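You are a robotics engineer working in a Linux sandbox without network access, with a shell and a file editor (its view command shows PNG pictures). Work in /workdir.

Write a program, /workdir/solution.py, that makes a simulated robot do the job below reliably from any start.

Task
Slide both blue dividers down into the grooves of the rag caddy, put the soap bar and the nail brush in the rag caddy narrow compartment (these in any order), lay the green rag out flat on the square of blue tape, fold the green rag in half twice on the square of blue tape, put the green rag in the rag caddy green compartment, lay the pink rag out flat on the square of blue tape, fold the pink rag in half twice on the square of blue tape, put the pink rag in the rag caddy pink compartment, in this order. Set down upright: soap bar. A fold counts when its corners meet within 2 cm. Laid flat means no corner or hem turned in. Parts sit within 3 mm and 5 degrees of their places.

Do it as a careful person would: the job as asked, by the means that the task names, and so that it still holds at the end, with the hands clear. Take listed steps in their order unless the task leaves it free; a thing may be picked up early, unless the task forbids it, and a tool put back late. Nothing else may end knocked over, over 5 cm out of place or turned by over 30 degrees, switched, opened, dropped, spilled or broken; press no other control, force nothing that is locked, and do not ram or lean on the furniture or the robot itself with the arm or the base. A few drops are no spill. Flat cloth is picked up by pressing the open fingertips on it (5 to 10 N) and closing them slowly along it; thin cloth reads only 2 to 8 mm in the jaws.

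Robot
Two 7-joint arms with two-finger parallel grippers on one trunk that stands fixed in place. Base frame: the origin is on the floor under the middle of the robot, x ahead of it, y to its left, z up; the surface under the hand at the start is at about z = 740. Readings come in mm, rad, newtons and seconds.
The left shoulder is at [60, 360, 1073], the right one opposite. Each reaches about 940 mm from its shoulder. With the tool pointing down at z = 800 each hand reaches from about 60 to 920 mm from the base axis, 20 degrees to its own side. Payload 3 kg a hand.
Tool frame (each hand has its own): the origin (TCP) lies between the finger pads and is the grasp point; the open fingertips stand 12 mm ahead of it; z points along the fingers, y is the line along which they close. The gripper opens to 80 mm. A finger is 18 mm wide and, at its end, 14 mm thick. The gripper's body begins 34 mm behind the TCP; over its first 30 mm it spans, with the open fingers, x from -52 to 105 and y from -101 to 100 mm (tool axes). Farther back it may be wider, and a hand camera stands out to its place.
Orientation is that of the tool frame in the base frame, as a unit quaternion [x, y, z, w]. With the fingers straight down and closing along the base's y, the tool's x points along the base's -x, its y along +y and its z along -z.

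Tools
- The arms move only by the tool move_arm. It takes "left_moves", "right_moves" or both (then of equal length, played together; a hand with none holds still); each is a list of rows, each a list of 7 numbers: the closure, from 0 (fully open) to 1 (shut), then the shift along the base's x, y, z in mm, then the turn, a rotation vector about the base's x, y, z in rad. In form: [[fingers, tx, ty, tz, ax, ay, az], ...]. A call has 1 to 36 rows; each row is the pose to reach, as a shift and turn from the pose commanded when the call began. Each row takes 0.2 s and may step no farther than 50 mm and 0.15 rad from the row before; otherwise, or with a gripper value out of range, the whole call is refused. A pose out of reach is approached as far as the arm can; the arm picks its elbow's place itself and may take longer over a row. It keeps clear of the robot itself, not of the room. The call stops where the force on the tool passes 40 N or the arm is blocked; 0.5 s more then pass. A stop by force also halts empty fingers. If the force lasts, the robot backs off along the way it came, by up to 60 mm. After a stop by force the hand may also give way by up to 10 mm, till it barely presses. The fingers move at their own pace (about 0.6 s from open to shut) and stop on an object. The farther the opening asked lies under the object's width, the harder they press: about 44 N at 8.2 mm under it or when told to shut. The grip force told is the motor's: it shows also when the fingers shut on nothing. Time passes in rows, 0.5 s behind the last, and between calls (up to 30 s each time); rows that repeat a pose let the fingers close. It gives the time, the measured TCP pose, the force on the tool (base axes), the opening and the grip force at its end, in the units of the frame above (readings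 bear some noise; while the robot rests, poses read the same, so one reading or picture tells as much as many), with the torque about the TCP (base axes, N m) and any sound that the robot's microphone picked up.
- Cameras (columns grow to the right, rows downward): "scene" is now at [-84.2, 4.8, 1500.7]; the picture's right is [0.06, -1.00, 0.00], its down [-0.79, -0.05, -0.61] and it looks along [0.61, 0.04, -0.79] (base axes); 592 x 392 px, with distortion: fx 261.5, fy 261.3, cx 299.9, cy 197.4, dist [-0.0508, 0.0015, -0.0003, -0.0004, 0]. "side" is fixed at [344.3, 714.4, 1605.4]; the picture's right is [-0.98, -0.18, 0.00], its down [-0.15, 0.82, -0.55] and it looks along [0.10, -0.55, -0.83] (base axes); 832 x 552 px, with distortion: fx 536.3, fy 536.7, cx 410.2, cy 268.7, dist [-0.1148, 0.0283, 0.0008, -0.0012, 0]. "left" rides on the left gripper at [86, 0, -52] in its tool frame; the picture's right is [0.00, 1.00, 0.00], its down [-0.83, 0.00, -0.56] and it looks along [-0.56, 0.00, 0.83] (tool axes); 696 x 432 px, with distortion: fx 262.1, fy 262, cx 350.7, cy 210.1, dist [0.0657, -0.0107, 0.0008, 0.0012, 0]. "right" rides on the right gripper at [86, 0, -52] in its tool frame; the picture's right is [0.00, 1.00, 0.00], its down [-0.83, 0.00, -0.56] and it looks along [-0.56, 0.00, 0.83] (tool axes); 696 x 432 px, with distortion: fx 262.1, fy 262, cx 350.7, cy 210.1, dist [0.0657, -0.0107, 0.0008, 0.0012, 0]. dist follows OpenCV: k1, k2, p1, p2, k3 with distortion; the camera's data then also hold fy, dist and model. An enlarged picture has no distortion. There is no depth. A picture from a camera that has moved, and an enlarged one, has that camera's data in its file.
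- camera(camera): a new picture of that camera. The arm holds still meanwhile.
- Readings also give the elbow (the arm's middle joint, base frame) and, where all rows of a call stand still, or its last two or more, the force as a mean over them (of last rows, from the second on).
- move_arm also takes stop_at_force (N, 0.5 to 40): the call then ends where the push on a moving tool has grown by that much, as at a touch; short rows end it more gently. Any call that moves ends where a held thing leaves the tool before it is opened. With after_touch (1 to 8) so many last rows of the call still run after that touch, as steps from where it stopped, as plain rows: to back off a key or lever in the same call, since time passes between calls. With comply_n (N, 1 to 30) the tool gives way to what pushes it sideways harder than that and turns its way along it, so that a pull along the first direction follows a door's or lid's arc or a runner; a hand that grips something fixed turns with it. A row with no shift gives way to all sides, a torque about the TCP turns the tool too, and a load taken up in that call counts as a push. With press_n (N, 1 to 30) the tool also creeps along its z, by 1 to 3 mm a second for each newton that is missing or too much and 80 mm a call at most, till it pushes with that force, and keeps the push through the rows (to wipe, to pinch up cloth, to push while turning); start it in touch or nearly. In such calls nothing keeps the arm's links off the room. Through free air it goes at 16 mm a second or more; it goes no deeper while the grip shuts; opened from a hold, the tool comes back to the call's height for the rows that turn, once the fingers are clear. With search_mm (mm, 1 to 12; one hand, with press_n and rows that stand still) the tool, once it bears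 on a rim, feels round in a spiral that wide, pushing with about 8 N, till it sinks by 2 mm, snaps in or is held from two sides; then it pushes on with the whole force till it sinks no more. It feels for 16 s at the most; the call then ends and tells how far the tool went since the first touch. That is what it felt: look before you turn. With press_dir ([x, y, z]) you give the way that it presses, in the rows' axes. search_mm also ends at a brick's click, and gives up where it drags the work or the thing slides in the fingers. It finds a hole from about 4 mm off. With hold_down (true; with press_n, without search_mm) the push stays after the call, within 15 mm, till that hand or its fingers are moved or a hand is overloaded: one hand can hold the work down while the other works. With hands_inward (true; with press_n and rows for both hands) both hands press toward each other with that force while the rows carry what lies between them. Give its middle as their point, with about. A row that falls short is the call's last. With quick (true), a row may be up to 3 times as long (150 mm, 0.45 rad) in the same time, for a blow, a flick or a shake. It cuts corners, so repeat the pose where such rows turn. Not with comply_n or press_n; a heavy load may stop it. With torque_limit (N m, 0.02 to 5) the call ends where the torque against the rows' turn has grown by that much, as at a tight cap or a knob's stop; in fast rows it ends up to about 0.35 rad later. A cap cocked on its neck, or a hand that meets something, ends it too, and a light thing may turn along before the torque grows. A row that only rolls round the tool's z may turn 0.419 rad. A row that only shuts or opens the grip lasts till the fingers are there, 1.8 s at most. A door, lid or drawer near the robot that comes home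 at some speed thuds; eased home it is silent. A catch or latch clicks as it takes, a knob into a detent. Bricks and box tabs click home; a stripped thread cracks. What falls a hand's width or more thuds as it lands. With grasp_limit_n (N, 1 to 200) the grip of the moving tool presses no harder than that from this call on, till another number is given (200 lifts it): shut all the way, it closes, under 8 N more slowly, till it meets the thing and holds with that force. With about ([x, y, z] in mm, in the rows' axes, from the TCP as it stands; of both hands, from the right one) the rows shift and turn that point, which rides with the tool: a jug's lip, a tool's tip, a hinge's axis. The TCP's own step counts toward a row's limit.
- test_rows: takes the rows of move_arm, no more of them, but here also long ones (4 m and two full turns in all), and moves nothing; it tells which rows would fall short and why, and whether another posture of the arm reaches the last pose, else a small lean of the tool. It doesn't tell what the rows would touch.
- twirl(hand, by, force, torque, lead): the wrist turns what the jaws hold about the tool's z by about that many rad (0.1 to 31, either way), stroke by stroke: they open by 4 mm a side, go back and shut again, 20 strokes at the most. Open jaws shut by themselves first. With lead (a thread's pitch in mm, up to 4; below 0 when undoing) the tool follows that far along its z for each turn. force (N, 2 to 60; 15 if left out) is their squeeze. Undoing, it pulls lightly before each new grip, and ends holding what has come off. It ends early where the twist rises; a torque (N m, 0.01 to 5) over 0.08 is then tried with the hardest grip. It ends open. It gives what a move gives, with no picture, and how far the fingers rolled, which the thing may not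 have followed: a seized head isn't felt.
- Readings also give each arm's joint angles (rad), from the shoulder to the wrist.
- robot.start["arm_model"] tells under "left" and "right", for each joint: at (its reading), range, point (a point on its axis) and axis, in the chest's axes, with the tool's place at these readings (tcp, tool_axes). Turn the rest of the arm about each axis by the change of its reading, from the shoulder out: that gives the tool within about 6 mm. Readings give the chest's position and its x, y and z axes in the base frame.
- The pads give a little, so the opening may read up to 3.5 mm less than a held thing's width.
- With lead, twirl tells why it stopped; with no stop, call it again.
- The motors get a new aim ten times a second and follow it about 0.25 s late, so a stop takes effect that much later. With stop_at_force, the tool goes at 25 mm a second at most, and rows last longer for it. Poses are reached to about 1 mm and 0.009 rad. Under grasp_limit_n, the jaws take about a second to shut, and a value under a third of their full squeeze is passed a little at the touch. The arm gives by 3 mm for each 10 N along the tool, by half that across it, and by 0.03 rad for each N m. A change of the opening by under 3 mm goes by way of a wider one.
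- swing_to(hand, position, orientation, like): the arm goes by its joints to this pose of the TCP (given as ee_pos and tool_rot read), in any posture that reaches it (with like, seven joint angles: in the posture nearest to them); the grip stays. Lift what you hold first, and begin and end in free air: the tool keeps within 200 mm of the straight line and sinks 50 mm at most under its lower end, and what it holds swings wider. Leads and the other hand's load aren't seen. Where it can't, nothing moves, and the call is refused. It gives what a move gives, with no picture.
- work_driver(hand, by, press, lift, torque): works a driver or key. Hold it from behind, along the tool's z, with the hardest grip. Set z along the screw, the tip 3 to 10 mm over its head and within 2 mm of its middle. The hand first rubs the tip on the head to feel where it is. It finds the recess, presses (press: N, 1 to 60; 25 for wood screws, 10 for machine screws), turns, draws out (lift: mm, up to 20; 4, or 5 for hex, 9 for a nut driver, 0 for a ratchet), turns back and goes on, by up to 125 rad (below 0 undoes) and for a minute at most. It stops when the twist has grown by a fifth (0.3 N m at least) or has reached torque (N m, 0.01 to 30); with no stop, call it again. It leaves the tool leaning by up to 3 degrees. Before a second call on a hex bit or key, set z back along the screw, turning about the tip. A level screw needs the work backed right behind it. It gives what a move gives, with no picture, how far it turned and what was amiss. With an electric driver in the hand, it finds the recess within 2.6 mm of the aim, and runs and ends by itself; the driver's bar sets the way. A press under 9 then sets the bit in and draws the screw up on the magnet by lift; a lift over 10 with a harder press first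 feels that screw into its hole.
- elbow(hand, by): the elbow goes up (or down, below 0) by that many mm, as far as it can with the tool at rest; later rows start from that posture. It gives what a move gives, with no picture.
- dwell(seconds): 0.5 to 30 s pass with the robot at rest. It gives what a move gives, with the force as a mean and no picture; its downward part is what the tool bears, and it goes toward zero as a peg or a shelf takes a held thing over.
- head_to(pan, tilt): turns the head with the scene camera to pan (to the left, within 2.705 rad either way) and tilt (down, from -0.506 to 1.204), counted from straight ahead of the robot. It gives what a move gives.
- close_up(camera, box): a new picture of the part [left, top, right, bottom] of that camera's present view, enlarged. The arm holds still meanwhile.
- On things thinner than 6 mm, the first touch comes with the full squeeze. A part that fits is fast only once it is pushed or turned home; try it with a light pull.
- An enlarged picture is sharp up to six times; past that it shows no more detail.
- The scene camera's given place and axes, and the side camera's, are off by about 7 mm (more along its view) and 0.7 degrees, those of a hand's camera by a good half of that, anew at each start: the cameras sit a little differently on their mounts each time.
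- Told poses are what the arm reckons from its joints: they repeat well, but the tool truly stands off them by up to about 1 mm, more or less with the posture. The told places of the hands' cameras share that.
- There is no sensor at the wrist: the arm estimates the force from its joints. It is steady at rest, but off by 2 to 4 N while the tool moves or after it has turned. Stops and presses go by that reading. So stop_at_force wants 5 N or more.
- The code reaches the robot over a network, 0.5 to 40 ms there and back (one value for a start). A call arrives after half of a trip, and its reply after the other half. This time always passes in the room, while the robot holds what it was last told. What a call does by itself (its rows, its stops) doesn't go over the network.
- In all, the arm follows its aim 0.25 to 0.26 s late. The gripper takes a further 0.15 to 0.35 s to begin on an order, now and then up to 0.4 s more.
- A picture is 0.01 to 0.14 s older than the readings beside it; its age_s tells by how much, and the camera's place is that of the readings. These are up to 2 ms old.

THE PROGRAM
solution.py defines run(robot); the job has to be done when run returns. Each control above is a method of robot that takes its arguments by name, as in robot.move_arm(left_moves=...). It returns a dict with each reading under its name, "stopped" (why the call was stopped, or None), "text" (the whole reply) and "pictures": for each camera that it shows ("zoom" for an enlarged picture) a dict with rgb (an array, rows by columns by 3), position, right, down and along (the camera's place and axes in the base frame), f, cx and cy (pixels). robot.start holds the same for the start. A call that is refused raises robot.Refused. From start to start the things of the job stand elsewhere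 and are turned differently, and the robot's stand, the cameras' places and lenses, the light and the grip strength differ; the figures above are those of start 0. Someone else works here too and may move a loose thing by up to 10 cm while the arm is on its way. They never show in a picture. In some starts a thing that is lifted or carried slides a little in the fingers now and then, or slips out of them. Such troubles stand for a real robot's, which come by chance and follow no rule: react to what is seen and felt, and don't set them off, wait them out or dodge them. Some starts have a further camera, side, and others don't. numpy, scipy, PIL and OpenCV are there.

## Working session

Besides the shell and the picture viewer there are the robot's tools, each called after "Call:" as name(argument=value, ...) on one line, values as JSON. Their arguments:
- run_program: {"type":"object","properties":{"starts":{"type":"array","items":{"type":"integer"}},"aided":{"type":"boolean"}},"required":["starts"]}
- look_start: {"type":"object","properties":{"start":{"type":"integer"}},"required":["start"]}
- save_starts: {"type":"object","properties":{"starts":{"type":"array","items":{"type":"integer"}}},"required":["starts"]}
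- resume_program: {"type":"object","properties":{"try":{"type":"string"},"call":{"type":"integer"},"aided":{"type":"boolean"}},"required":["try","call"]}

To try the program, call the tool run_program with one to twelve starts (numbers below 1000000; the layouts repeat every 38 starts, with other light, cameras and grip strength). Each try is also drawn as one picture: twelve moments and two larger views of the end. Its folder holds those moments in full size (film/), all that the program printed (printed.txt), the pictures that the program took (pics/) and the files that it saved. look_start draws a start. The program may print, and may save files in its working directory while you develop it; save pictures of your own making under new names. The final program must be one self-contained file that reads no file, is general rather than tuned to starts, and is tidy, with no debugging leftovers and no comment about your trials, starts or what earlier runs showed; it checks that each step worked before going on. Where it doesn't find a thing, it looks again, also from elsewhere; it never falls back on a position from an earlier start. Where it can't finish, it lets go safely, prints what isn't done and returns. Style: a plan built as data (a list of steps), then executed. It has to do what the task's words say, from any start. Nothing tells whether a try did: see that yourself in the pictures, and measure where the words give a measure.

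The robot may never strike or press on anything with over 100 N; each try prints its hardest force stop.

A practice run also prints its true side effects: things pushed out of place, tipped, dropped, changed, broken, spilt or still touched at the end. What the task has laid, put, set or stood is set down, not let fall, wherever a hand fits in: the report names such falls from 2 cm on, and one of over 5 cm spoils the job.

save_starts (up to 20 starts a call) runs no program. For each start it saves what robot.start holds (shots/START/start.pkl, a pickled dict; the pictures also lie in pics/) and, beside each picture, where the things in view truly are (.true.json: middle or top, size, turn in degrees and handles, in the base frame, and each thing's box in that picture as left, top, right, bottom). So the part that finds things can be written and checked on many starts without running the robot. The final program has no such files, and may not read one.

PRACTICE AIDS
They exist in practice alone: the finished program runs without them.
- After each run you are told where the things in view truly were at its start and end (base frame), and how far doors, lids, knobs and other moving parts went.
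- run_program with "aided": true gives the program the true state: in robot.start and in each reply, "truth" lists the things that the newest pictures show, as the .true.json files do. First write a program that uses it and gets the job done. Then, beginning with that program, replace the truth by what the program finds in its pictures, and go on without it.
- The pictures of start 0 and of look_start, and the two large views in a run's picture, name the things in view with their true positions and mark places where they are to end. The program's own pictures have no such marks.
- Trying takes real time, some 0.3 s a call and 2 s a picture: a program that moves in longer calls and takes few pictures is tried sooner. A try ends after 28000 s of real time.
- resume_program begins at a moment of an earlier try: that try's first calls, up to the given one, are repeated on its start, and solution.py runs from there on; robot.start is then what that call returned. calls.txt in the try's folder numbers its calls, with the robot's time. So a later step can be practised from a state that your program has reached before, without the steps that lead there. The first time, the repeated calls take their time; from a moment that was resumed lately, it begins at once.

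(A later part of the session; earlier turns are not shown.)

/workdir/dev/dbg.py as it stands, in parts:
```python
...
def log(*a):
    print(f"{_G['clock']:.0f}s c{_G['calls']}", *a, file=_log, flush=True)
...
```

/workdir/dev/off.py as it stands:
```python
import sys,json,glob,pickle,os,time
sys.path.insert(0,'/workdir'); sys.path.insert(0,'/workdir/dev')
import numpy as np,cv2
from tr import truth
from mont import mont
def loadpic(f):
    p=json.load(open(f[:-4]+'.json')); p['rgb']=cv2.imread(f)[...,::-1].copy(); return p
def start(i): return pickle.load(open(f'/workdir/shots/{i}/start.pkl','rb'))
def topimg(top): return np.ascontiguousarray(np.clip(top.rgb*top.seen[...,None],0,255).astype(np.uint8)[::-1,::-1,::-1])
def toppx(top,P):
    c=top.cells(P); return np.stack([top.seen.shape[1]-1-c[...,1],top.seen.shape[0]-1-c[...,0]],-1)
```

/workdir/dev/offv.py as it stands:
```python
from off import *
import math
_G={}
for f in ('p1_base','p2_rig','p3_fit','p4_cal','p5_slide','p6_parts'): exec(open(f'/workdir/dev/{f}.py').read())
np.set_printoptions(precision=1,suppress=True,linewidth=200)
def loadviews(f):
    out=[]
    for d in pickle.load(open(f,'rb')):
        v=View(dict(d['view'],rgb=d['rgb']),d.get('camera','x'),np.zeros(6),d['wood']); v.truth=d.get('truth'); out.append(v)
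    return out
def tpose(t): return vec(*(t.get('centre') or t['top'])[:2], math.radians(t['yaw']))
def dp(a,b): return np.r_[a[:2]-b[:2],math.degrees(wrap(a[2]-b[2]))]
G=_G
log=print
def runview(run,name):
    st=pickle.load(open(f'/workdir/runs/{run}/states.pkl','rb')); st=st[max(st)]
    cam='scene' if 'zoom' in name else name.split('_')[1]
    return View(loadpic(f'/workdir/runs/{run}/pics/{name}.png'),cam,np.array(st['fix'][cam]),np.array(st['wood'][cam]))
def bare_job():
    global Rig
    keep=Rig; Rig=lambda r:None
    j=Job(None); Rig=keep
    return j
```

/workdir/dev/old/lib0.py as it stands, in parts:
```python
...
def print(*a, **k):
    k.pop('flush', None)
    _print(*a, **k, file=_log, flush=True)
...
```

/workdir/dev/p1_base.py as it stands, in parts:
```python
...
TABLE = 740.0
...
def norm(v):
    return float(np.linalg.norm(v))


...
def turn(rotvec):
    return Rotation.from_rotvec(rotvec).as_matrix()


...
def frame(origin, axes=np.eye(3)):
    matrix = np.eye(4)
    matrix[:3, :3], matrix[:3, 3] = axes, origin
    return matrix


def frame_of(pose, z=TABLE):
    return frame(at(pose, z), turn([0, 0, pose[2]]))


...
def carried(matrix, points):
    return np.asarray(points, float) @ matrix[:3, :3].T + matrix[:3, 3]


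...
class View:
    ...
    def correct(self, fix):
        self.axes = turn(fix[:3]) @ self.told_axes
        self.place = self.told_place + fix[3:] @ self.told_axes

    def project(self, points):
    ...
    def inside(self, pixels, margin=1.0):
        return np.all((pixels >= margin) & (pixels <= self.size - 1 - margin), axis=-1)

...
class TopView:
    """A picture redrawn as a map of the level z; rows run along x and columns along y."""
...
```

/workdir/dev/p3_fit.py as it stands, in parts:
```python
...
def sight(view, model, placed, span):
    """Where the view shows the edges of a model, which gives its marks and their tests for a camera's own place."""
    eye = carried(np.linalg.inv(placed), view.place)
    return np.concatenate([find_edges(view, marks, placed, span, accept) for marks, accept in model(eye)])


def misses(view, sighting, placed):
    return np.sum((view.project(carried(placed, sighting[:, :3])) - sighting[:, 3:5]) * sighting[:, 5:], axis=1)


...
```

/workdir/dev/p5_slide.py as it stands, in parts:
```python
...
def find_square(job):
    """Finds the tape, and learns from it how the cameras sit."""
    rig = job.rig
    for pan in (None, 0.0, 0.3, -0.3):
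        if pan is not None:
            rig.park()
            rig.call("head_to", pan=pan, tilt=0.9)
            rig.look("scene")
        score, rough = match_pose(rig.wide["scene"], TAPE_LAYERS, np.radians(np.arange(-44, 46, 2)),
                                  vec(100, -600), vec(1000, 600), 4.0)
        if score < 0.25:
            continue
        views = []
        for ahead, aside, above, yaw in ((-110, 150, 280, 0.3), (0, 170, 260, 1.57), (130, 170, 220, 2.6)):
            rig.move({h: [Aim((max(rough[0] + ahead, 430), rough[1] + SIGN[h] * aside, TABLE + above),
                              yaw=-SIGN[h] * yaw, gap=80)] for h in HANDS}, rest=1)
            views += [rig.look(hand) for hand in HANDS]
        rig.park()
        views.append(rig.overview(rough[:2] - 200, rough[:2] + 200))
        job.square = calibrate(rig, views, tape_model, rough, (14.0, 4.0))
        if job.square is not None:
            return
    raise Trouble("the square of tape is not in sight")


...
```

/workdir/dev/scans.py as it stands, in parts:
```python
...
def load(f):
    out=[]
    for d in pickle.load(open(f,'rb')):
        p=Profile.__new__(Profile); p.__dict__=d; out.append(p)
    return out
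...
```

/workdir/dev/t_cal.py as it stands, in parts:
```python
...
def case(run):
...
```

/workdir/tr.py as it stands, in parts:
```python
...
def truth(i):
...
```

View /tmp/m.png

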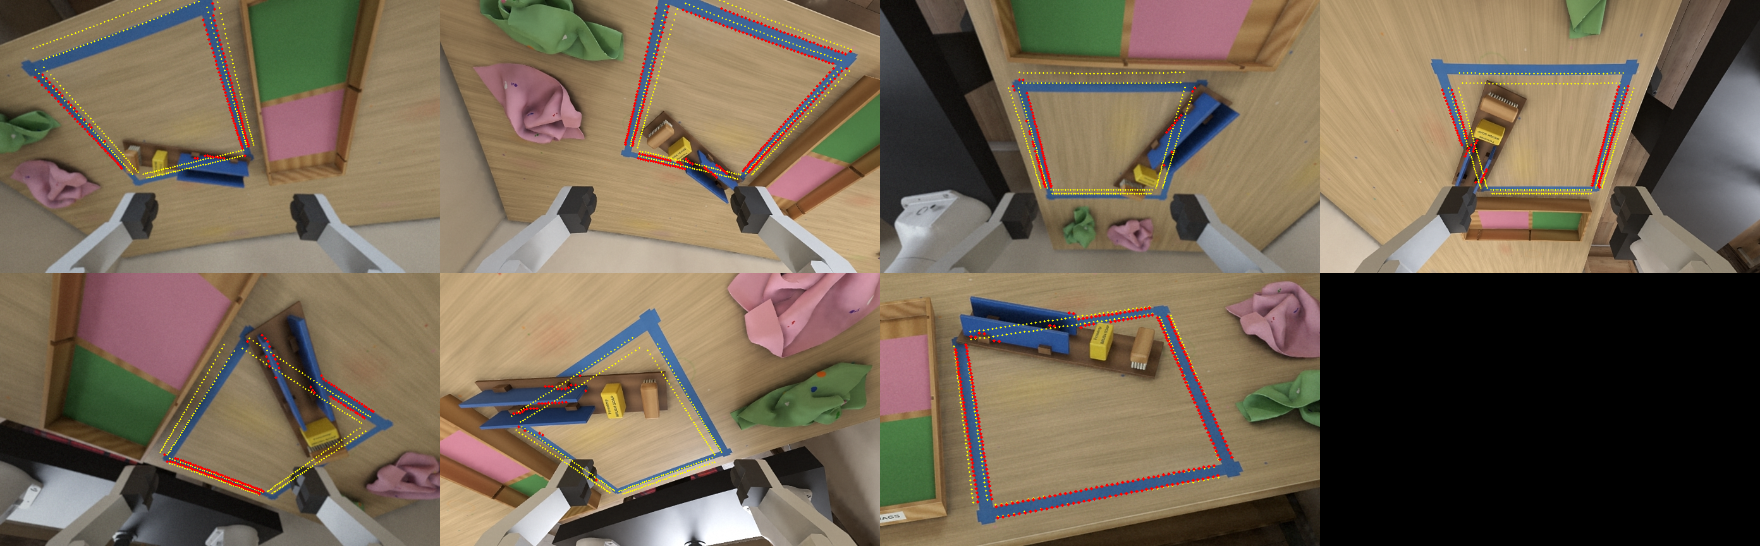

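```bash
cd /workdir/dev; cp -r /workdir/dev /workdir/dev_bak_ctx5 2>/dev/null; cat > p4_cal.py <<'E'


def calibrate(rig, views, model, pose, spans):
    """Finds a flat model's pose together with how each camera truly sits on its mount. None if they do not fit."""
    cameras = sorted({view.camera for view in views})
    spread = np.concatenate([np.repeat([0.012, 7.0] if c == "scene" else [0.007, 4.0], 3) for c in cameras])
    known = np.concatenate([rig.fix[c] for c in cameras])
    guess, sightings = np.r_[pose, known], []

    def edge_misses(x):
        for view in views:
            view.correct(x[3:].reshape(-1, 6)[cameras.index(view.camera)])
        return np.concatenate([np.zeros(0)] + [misses(v, s, frame_of(x[:3])) for v, s in zip(views, sightings)])

    for span in spans:
        edge_misses(guess)
        sightings = [sight(view, model, frame_of(guess[:3]), span) for view in views]
        if sum(map(len, sightings)) < 40 * len(views):
            return None
        for _ in range(4):
            sizes = np.abs(edge_misses(guess))
            weights = 1 / np.hypot(1, sizes / max(0.6, 1.5 * np.median(sizes)))
            guess = optimize.least_squares(lambda x: np.r_[weights * edge_misses(x), (x[3:] - known) / spread], guess,
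                                           x_scale=np.r_[1, 1, 0.005, spread / 4], max_nfev=6).x
    miss = np.median(np.abs(edge_misses(guess)))
    log('calib', guess[:2], round(math.degrees(guess[2]), 2), 'n', [len(s) for s in sightings], 'med', miss.round(3), *[(c[0], np.degrees(f[:3]).round(2).tolist(), f[3:].round(1).tolist()) for c, f in zip(cameras, guess[3:].reshape(-1, 6))])  #D
    if miss > 0.6 or np.abs(guess[3:] / spread).max() > 4.5:
        return None
    rig.fix.update(zip(cameras, guess[3:].reshape(-1, 6)))
    return guess[:3]
E
sed -i 's/tape_model, rough, (14.0, 4.0))/tape_model, rough, (34.0, 10.0, 3.0))/' p5_slide.py
cat > t_cal2.py <<'E'
from t_cal import *
for run in sorted(glob.glob('/workdir/runs/03[356]_start*')):
    run=run.split('/')[-1]
    views,rough,score=case(run); rig=types.SimpleNamespace(fix={c:np.zeros(6) for c in ('left','right','scene')})
    t=time.time(); print(run,end=' '); calibrate(rig,views,tape_model,rough,(34.,10.,3.))
print(time.time()-t)
E
python3 t_cal2.py | cut -c1-260 | sed 's/, / /g'
```

```text
033_start1 calib [492.2 -39.1] 0.44 n [317 309 314 310 284 270 318] med 0.263 ('l' [-0.04 -0.34 0.72] [-2.5 -3.7 -2.2]) ('r' [-0.31 -0.03 0.65] [-3.3 0.7 0.0]) ('s' [-0.09 -0.02 0.41] [1.0 -5.8 -9.4])
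033_start11 calib [438.8 -90.7] -0.01 n [231 249 297 302 270 280 299] med 0.217 ('l' [0.12 0.35 -0.36] [-0.1 1.0 4.9]) ('r' [0.02 0.2 0.09] [-0.4 -1.5 -1.5]) ('s' [-0.1 0.48 -0.6] [-2.1 -1.3 -0.4])
033_start2 calib [ 440.  -139.3] 0.16 n [222 224 246 267 213 264 278] med 0.162 ('l' [0.24 -0.07 0.29] [-0.2 -0.1 2.2]) ('r' [0.27 -0.07 0.17] [-3.3 -1.1 -2.7]) ('s' [-0.28 0.23 1.25] [9.9 -6.7 8.0])
033_start3 calib [440.1 -90.4] -0.22 n [214 189 252 249 196 208 263] med 0.157 ('l' [0.02 0.43 -0.36] [-1.1 -0.6 -3.2]) ('r' [0.58 0.19 -0.48] [2.0 -0.7 1.2]) ('s' [0.11 -0.63 -0.01] [-5.6 -0.8 2.0])
033_start4 calib [540.4 -89.6] 0.1 n [231 243 275 274 246 216 239] med 0.119 ('l' [-0.16 0.09 0.38] [-2.8 -3.3 -4.4]) ('r' [0.07 -0.35 -0.04] [3.1 4.1 3.0]) ('s' [0.62 0.38 -0.34] [-2.7 0.9 1.7])
033_start5 calib [438.8 -88.8] -0.1 n [202 200 253 260 210 254 259] med 0.142 ('l' [-0.08 -0.07 0.08] [4.5 -4.2 6.6]) ('r' [0.05 -0.02 0.0] [1.9 1.2 -3.3]) ('s' [-0.01 -0.94 -0.01] [2.1 2.1 -5.6])
033_start8 calib [389.7 -89.9] -0.25 n [191 170 282 277 215 234 281] med 0.141 ('l' [-0.05 0.28 -0.14] [2.3 -0.5 0.6]) ('r' [0.05 0.18 0.17] [-1.6 2.2 -2.2]) ('s' [0.33 -0.33 -0.02] [-1.9 0.8 -5.3])
035_start1 calib [491.8 -38.9] 0.25 n [318 309 314 310 284 269 318] med 0.29 ('l' [-0.0 -0.26 0.58] [-2.2 -4.3 -2.0]) ('r' [-0.32 0.01 0.41] [-2.7 1.2 0.2]) ('s' [-0.1 -0.13 0.25] [-0.8 -5.4 -9.6])
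035_start5 calib [438.8 -88.8] -0.11 n [203 199 254 260 213 256 259] med 0.149 ('l' [-0.09 -0.05 0.06] [4.6 -4.1 6.5]) ('r' [0.04 -0.0 0.0] [2.0 1.2 -3.4]) ('s' [-0.0 -0.94 -0.02] [2.1 2.0 -5.5])
036_start0 calib [439.6 -39.7] 0.17 n [228 236 298 267 270 196 306] med 0.163 ('l' [0.24 -0.51 0.27] [3.2 3.9 6.0]) ('r' [0.08 0.0 0.15] [1.0 -3.1 2.6]) ('s' [-0.12 -0.24 -0.18] [-1.6 2.4 -4.3])
036_start10 calib [389.8 -39. ] 0.08 n [128 146 249 263 251 271 253] med 0.265 ('l' [0.36 -0.15 -0.3] [-2.8 2.2 -2.9]) ('r' [0.11 -0.03 0.01] [3.1 -1.0 -3.3]) ('s' [-0.08 0.25 -0.23] [-5.4 -7.6 -2.6])
036_start2 calib [ 440.  -139.2] 0.18 n [222 223 246 273 214 263 278] med 0.156 ('l' [0.27 -0.06 0.31] [-0.1 -0.2 2.3]) ('r' [0.29 -0.09 0.17] [-3.5 -1.2 -2.6]) ('s' [-0.28 0.24 1.26] [9.9 -6.7 7.9])
036_start3 calib [440.2 -90.3] -0.24 n [212 188 253 249 194 208 264] med 0.153 ('l' [-0.01 0.5 -0.37] [-0.4 -0.3 -3.2]) ('r' [0.57 0.18 -0.5] [2.0 -0.6 1.2]) ('s' [0.11 -0.63 -0.02] [-5.7 -0.9 2.1])
036_start4 calib [540.4 -89.6] 0.08 n [231 243 275 274 250 216 239] med 0.121 ('l' [-0.16 0.14 0.39] [-2.4 -3.4 -4.3]) ('r' [0.05 -0.34 -0.04] [3.2 4.3 2.9]) ('s' [0.61 0.37 -0.36] [-2.8 1.2 1.7])
036_start6 calib [441.  -89.5] 0.08 n [223 228 281 282 258 240 290] med 0.265 ('l' [-0.14 -0.06 -0.33] [-3.3 1.7 10.4]) ('r' [-0.1 -0.44 0.17] [-3.1 1.0 -3.1]) ('s' [-0.12 -0.61 0.11] [1.9 0.8 4.5])
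036_start7 calib [439.8 -88.9] -0.22 n [248 257 299 315 268 304 313] med 0.154 ('l' [0.12 0.56 0.18] [1.6 1.5 4.5]) ('r' [0.17 0.09 -0.14] [4.4 1.3 0.9]) ('s' [0.36 -0.36 -0.09] [-5.5 -5.2 -6.9])
036_start9 calib [ 488.9 -140.7] -0.12 n [276 293 266 306 255 241 292] med 0.169 ('l' [-0.27 0.17 0.1] [-0.4 -2.2 0.3]) ('r' [0.32 0.05 -0.15] [-0.6 0.7 3.3]) ('s' [-0.33 -0.49 -0.93] [0.1 -8.8 -4.2])
0.5947685241699219
```

```bash
cd /workdir/dev; ls ../runs/033_start*/k*lost* ../runs/033_start*/k*narrow*; grep -h "LOST" -B7 ../runs/033_start*/log.txt | cut -c1-330 | sed 's/  */ /g'; python3 - <<'E'
import glob,pickle,cv2,numpy as np
ims=[]
for f in sorted(glob.glob('/workdir/runs/033_start*/k*lost.pkl')):
    for d in pickle.load(open(f,'rb')): ims.append(cv2.resize(d['rgb'][...,::-1],(520,323)))
for f in sorted(glob.glob('/workdir/runs/033_start[14]/k*narrow.pkl'))[:3]:
    for d in pickle.load(open(f,'rb')): ims.append(cv2.resize(d['rgb'][...,::-1],(520,323)))
while len(ims)%3: ims.append(ims[0]*0)
cv2.imwrite('/tmp/m.png',np.vstack([np.hstack(ims[i:i+3]) for i in range(0,len(ims),3)]))
E
```

```text
../runs/033_start1/k17_narrow.pkl
../runs/033_start1/k18_narrow.pkl
../runs/033_start11/k09_narrow.pkl
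../runs/033_start11/k10_narrow.pkl
../runs/033_start2/k01_lost.pkl
../runs/033_start3/k01_lost.pkl
../runs/033_start4/k09_narrow.pkl
../runs/033_start4/k10_narrow.pkl
../runs/033_start8/k09_narrow.pkl
../runs/033_start8/k10_narrow.pkl
81s c46 learnt rag caddy (277, 277, 0.22) [ 0.7 -0.5 0.2]
81s c46 ===== slide the first divider into its grooves
84s c48 recheck doubt 0.59 divider board (252, 276, 0.51) [-0.1 0.9 0.3]
84s c48 on board divider (252, 276, 0.51) [ 578.6 -161.1 769. ] tilt 0.0 err [0.6 0.9 0. ] true tilt 0
91s c51 grip divider | l p[ 590.8 -150.7 778.5] y-139.8 F[-0.2 2.4 0.7] w5.5
102s c58 recheck doubt 0.59 rag caddy (217, 217, 0.15) [ 0.2 -0.3 0.2]
105s c60 recheck doubt 0.75 divider board (213, 268, 0.67) [-0.1 0.9 0.4]
105s c60 LOST divider [{'name': 'divider', 'centre': [456.0, 356.0, 786.0], 'size': [173.0, 6.0, 46.0], 'yaw': 173.0, 'tilt': 20, 'foot_top_z': [745.0, 826.0]}, {'name': 'divider', 'centre': [550.0, -128.0, 769.0], 'size': [173.0, 6.0, 46.0], 'yaw': 40.0, 'tilt': 0, 'foot_top_z': [746.0, 792.0]}]
--
32s c24 learnt rag caddy (291, 292, 0.19) [ 1.4 0.4 -0.4]
32s c24 ===== slide the first divider into its grooves
35s c26 recheck doubt 0.58 divider board (252, 279, 0.36) [-0.1 -0.4 0. ]
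35s c26 on board divider (252, 279, 0.36) [411.6 22.9 769. ] tilt 0.0 err [ 0.6 -0.1 0. ] true tilt 0
42s c29 grip divider | l p[395.5 21.6 779.3] y4.0 F[-1.4 2.3 -1.7] w5.6
50s c35 recheck doubt 0.54 rag caddy (305, 305, 0.18) [ 1.2 0.4 -0.4]
52s c37 recheck doubt 0.72 divider board (177, 210, 0.32) [-0.4 0.3 0.1]
52s c37 LOST divider [{'name': 'divider', 'centre': [402.0, 22.0, 769.0], 'size': [173.0, 6.0, 46.0], 'yaw': 4.0, 'tilt': 0, 'foot_top_z': [746.0, 792.0]}, {'name': 'divider', 'centre': [408.0, 67.0, 769.0], 'size': [173.0, 6.0, 46.0], 'yaw': 4.0, 'tilt': 0, 'foot_top_z': [746.0, 792.0]}]
```

View /tmp/m.png

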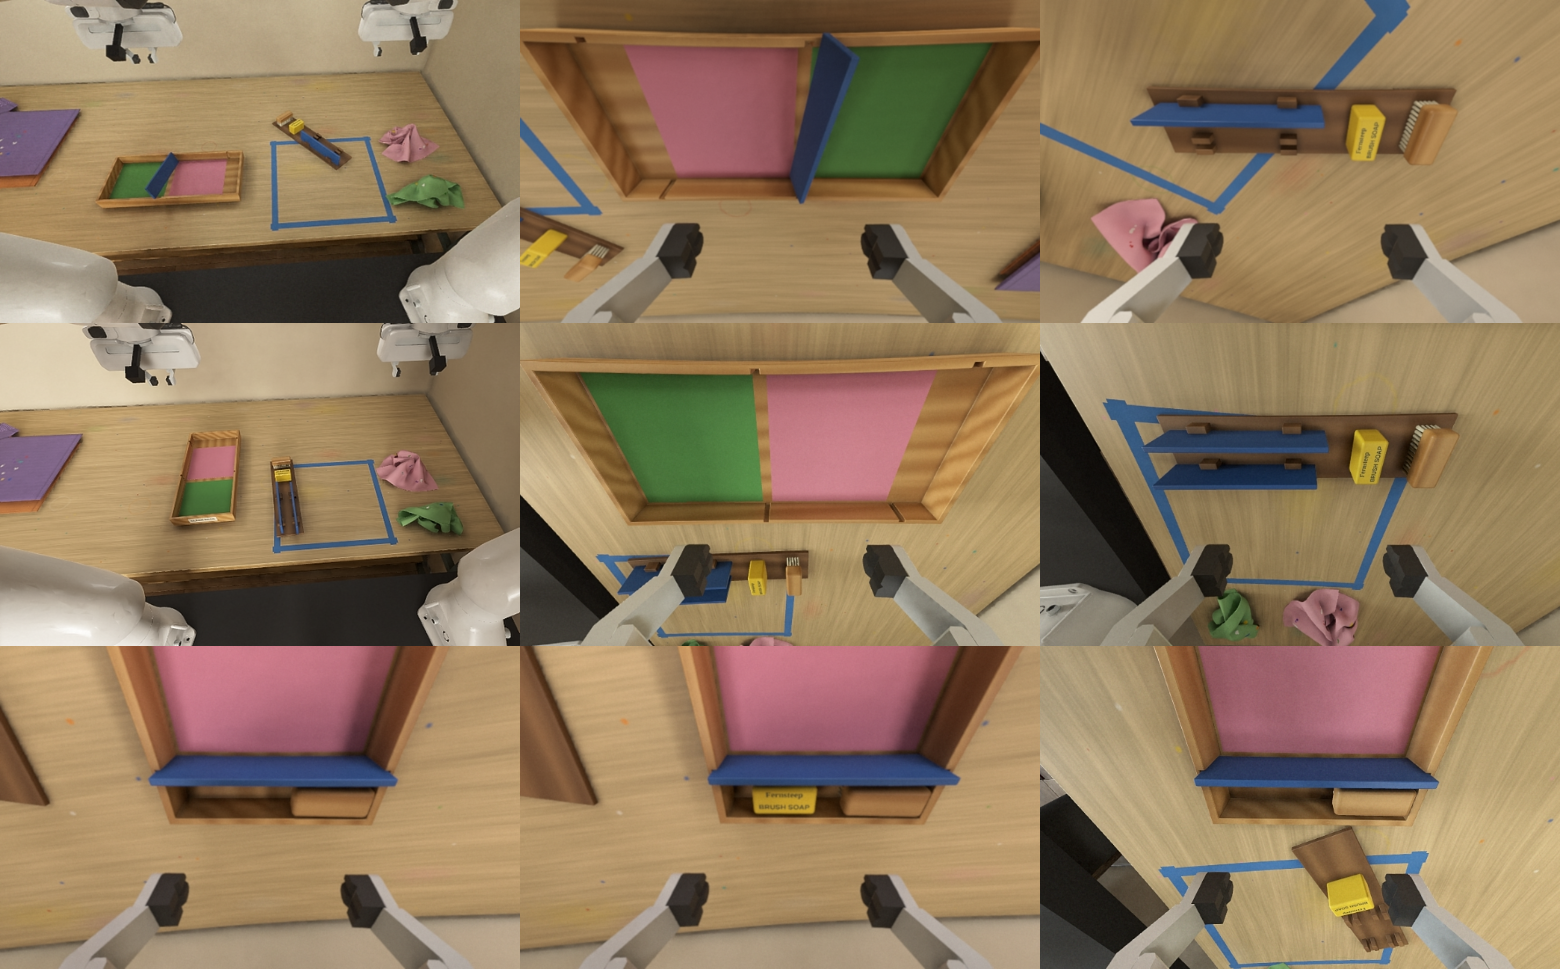

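```bash
cd /workdir/dev; cat > t_brush.py <<'E'
from offv import *
import glob
ims=[]
for run in ('033_start1','033_start2','033_start3','033_start4','033_start8','033_start11'):
    pics=sorted(glob.glob(f'/workdir/runs/{run}/pics/*_left.png'))
    v=runview(run,pics[3].split('/')[-1][:-4])
    t=[x for x in truth(int(run.split('start')[1])).values() if 0] if 0 else None
    T=truth(int(run.split('start')[1])); T=T if isinstance(T,list) else list(T.values())
    b=[x for x in T if x['name']=='nail brush'][0]; c=np.array(b['centre'])
    best=None
    for p in pics[1:4]:
        v=runview(run,p.split('/')[-1][:-4]); px=v.project(c)
        if v.inside(px,40) and (best is None or norm(px-v.centre)<best[0]): best=(norm(px-v.centre),v,px)
    if not best: continue
    _,v,px=best
    tint=v.tint(cv2.GaussianBlur(v.rgb,(0,0),0.7))
    top=carried(frame(c,turn([0,0,math.radians(b['yaw'])])),[(x,y,18) for x in (-20,0,20) for y in (-5,5)])
    q=v.project(top).astype(int); tt=tint[q[:,1],q[:,0]]
    tab=TopView(v,c[:2]-150,c[:2]+150,TABLE,3.0); w=tab.tint[tab.seen&(np.linalg.norm(tab.tint[...,:2],axis=-1)<0.1)]
    print(run,'brush',np.round(np.median(tt,0)-(0,0,np.median(w[:,2])),2).tolist(),'table sd',w.std(0).round(3).tolist())
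    r=50; x,y=px.astype(int); pad=lambda a:np.pad(a,((r,r),(r,r),(0,0)))[y:y+2*r,x:x+2*r]
    show=np.dstack([np.clip(tint[...,1]*400+128,0,255),np.clip((tint[...,2]-np.median(w[:,2]))*200+128,0,255),np.clip(tint[...,0]*600+128,0,255)])
    a=pad(show).astype(np.uint8)
    ims.append(np.vstack([cv2.resize(k,(220,220)) for k in (pad(v.rgb[...,::-1]).astype(np.uint8),np.dstack([a[...,2]]*3),np.dstack([a[...,0]]*3))]))
cv2.imwrite('/tmp/m.png',np.hstack(ims))
E
python3 t_brush.py
```

```text
Traceback (most recent call last):
  File "/workdir/dev/t_brush.py", line 9, in <module>
    b=[x for x in T if x['name']=='nail brush'][0]; c=np.array(b['centre'])
                       ~^^^^^^^^
TypeError: list indices must be integers or slices, not str
```

View /tmp/m.png

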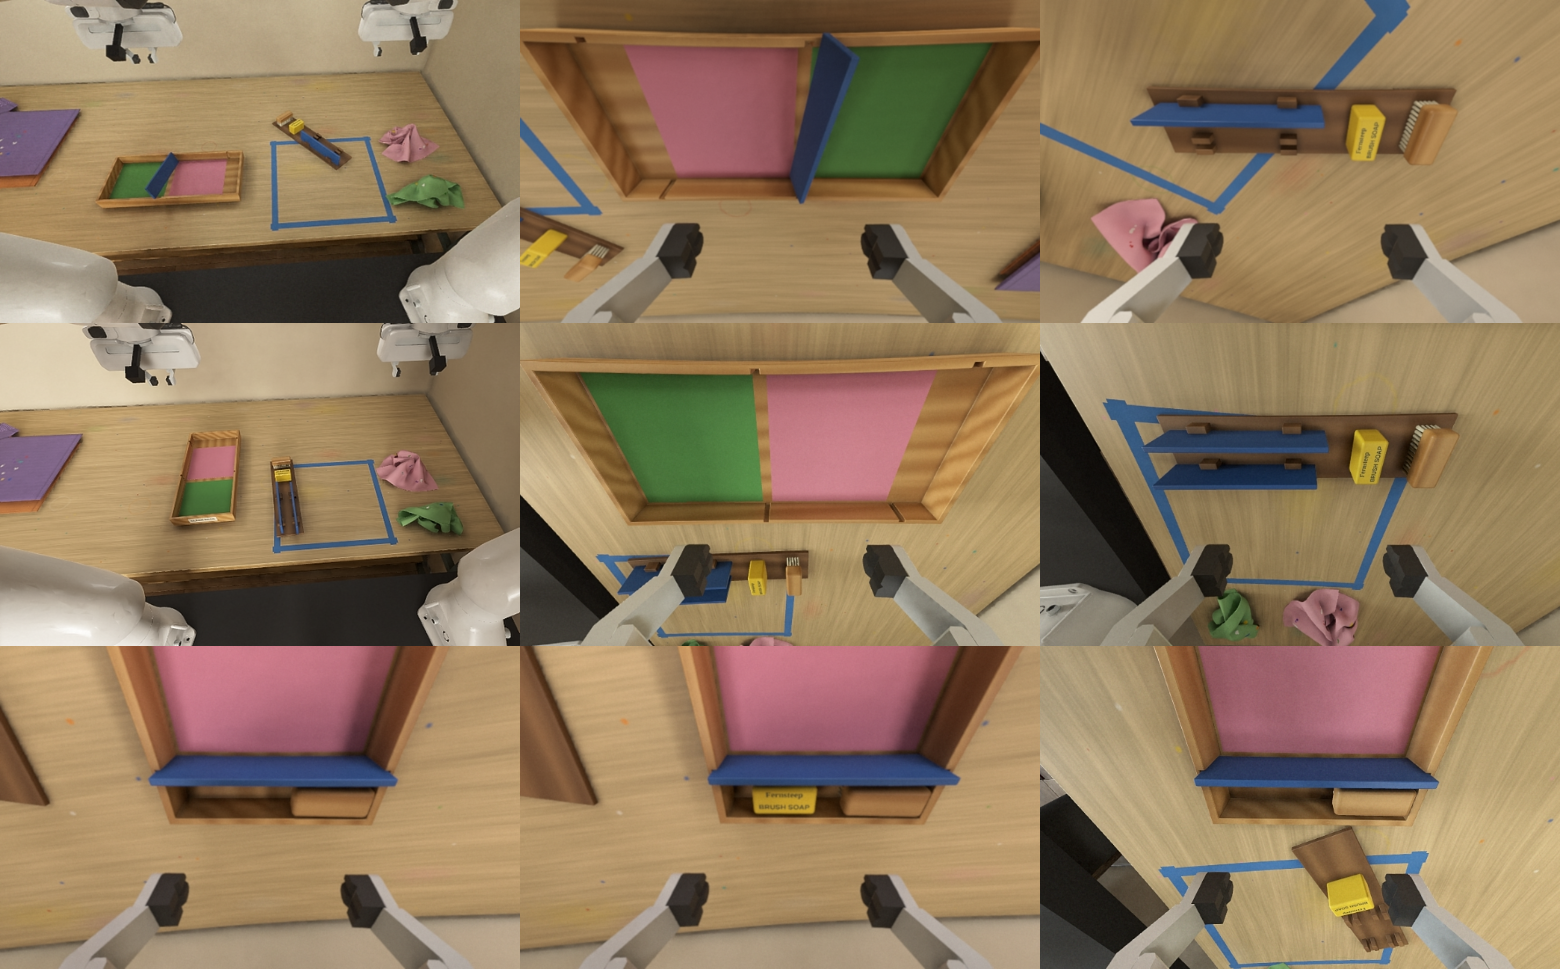

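```bash
cd /workdir/dev; python3 - <<'E'
s=open('t_brush.py').read()
s=s.replace("b=[x for x in T if x['name']=='nail brush'][0]","T=[y for x in T for y in (x if isinstance(x,list) else [x])]; b=[x for x in T if x['name']=='nail brush'][0]")
open('t_brush.py','w').write(s)
E
python3 t_brush.py
```

```text
033_start1 brush [0.11, -0.15, -0.11] table sd [0.013, 0.024, 0.084]
033_start2 brush [0.1, -0.15, -0.08] table sd [0.011, 0.023, 0.07]
033_start3 brush [0.11, -0.11, -0.13] table sd [0.016, 0.025, 0.136]Traceback (most recent call last):
  File "/workdir/dev/t_brush.py", line 9, in <module>
    T=[y for x in T for y in (x if isinstance(x,list) else [x])]; b=[x for x in T if x['name']=='nail brush'][0]; c=np.array(b['centre'])
                                                                                     ~^^^^^^^^
KeyError: 'name'
```

```bash
cd /workdir/dev; sed -i "s/if x\['name'\]=='nail brush'/if x.get('name')=='nail brush'/" t_brush.py; sed -i "s/; b=\[x for x in T if x.get('name')=='nail brush'\]\[0\]/; b=([x for x in T if x.get('name')=='nail brush']+[dict(centre=[0,0,0])])[0]/" t_brush.py; python3 t_brush.py
```

```text
033_start1 brush [0.11, -0.15, -0.11] table sd [0.013, 0.024, 0.084]
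033_start2 brush [0.1, -0.15, -0.08] table sd [0.011, 0.023, 0.07]
033_start3 brush [0.11, -0.11, -0.13] table sd [0.016, 0.025, 0.136]
033_start4 brush [0.11, -0.17, -0.08] table sd [0.018, 0.019, 0.139]
033_start8 brush [0.12, -0.15, -0.34] table sd [0.018, 0.022, 0.131]
033_start11 brush [0.1, -0.15, -0.1] table sd [0.013, 0.033, 0.099]
```

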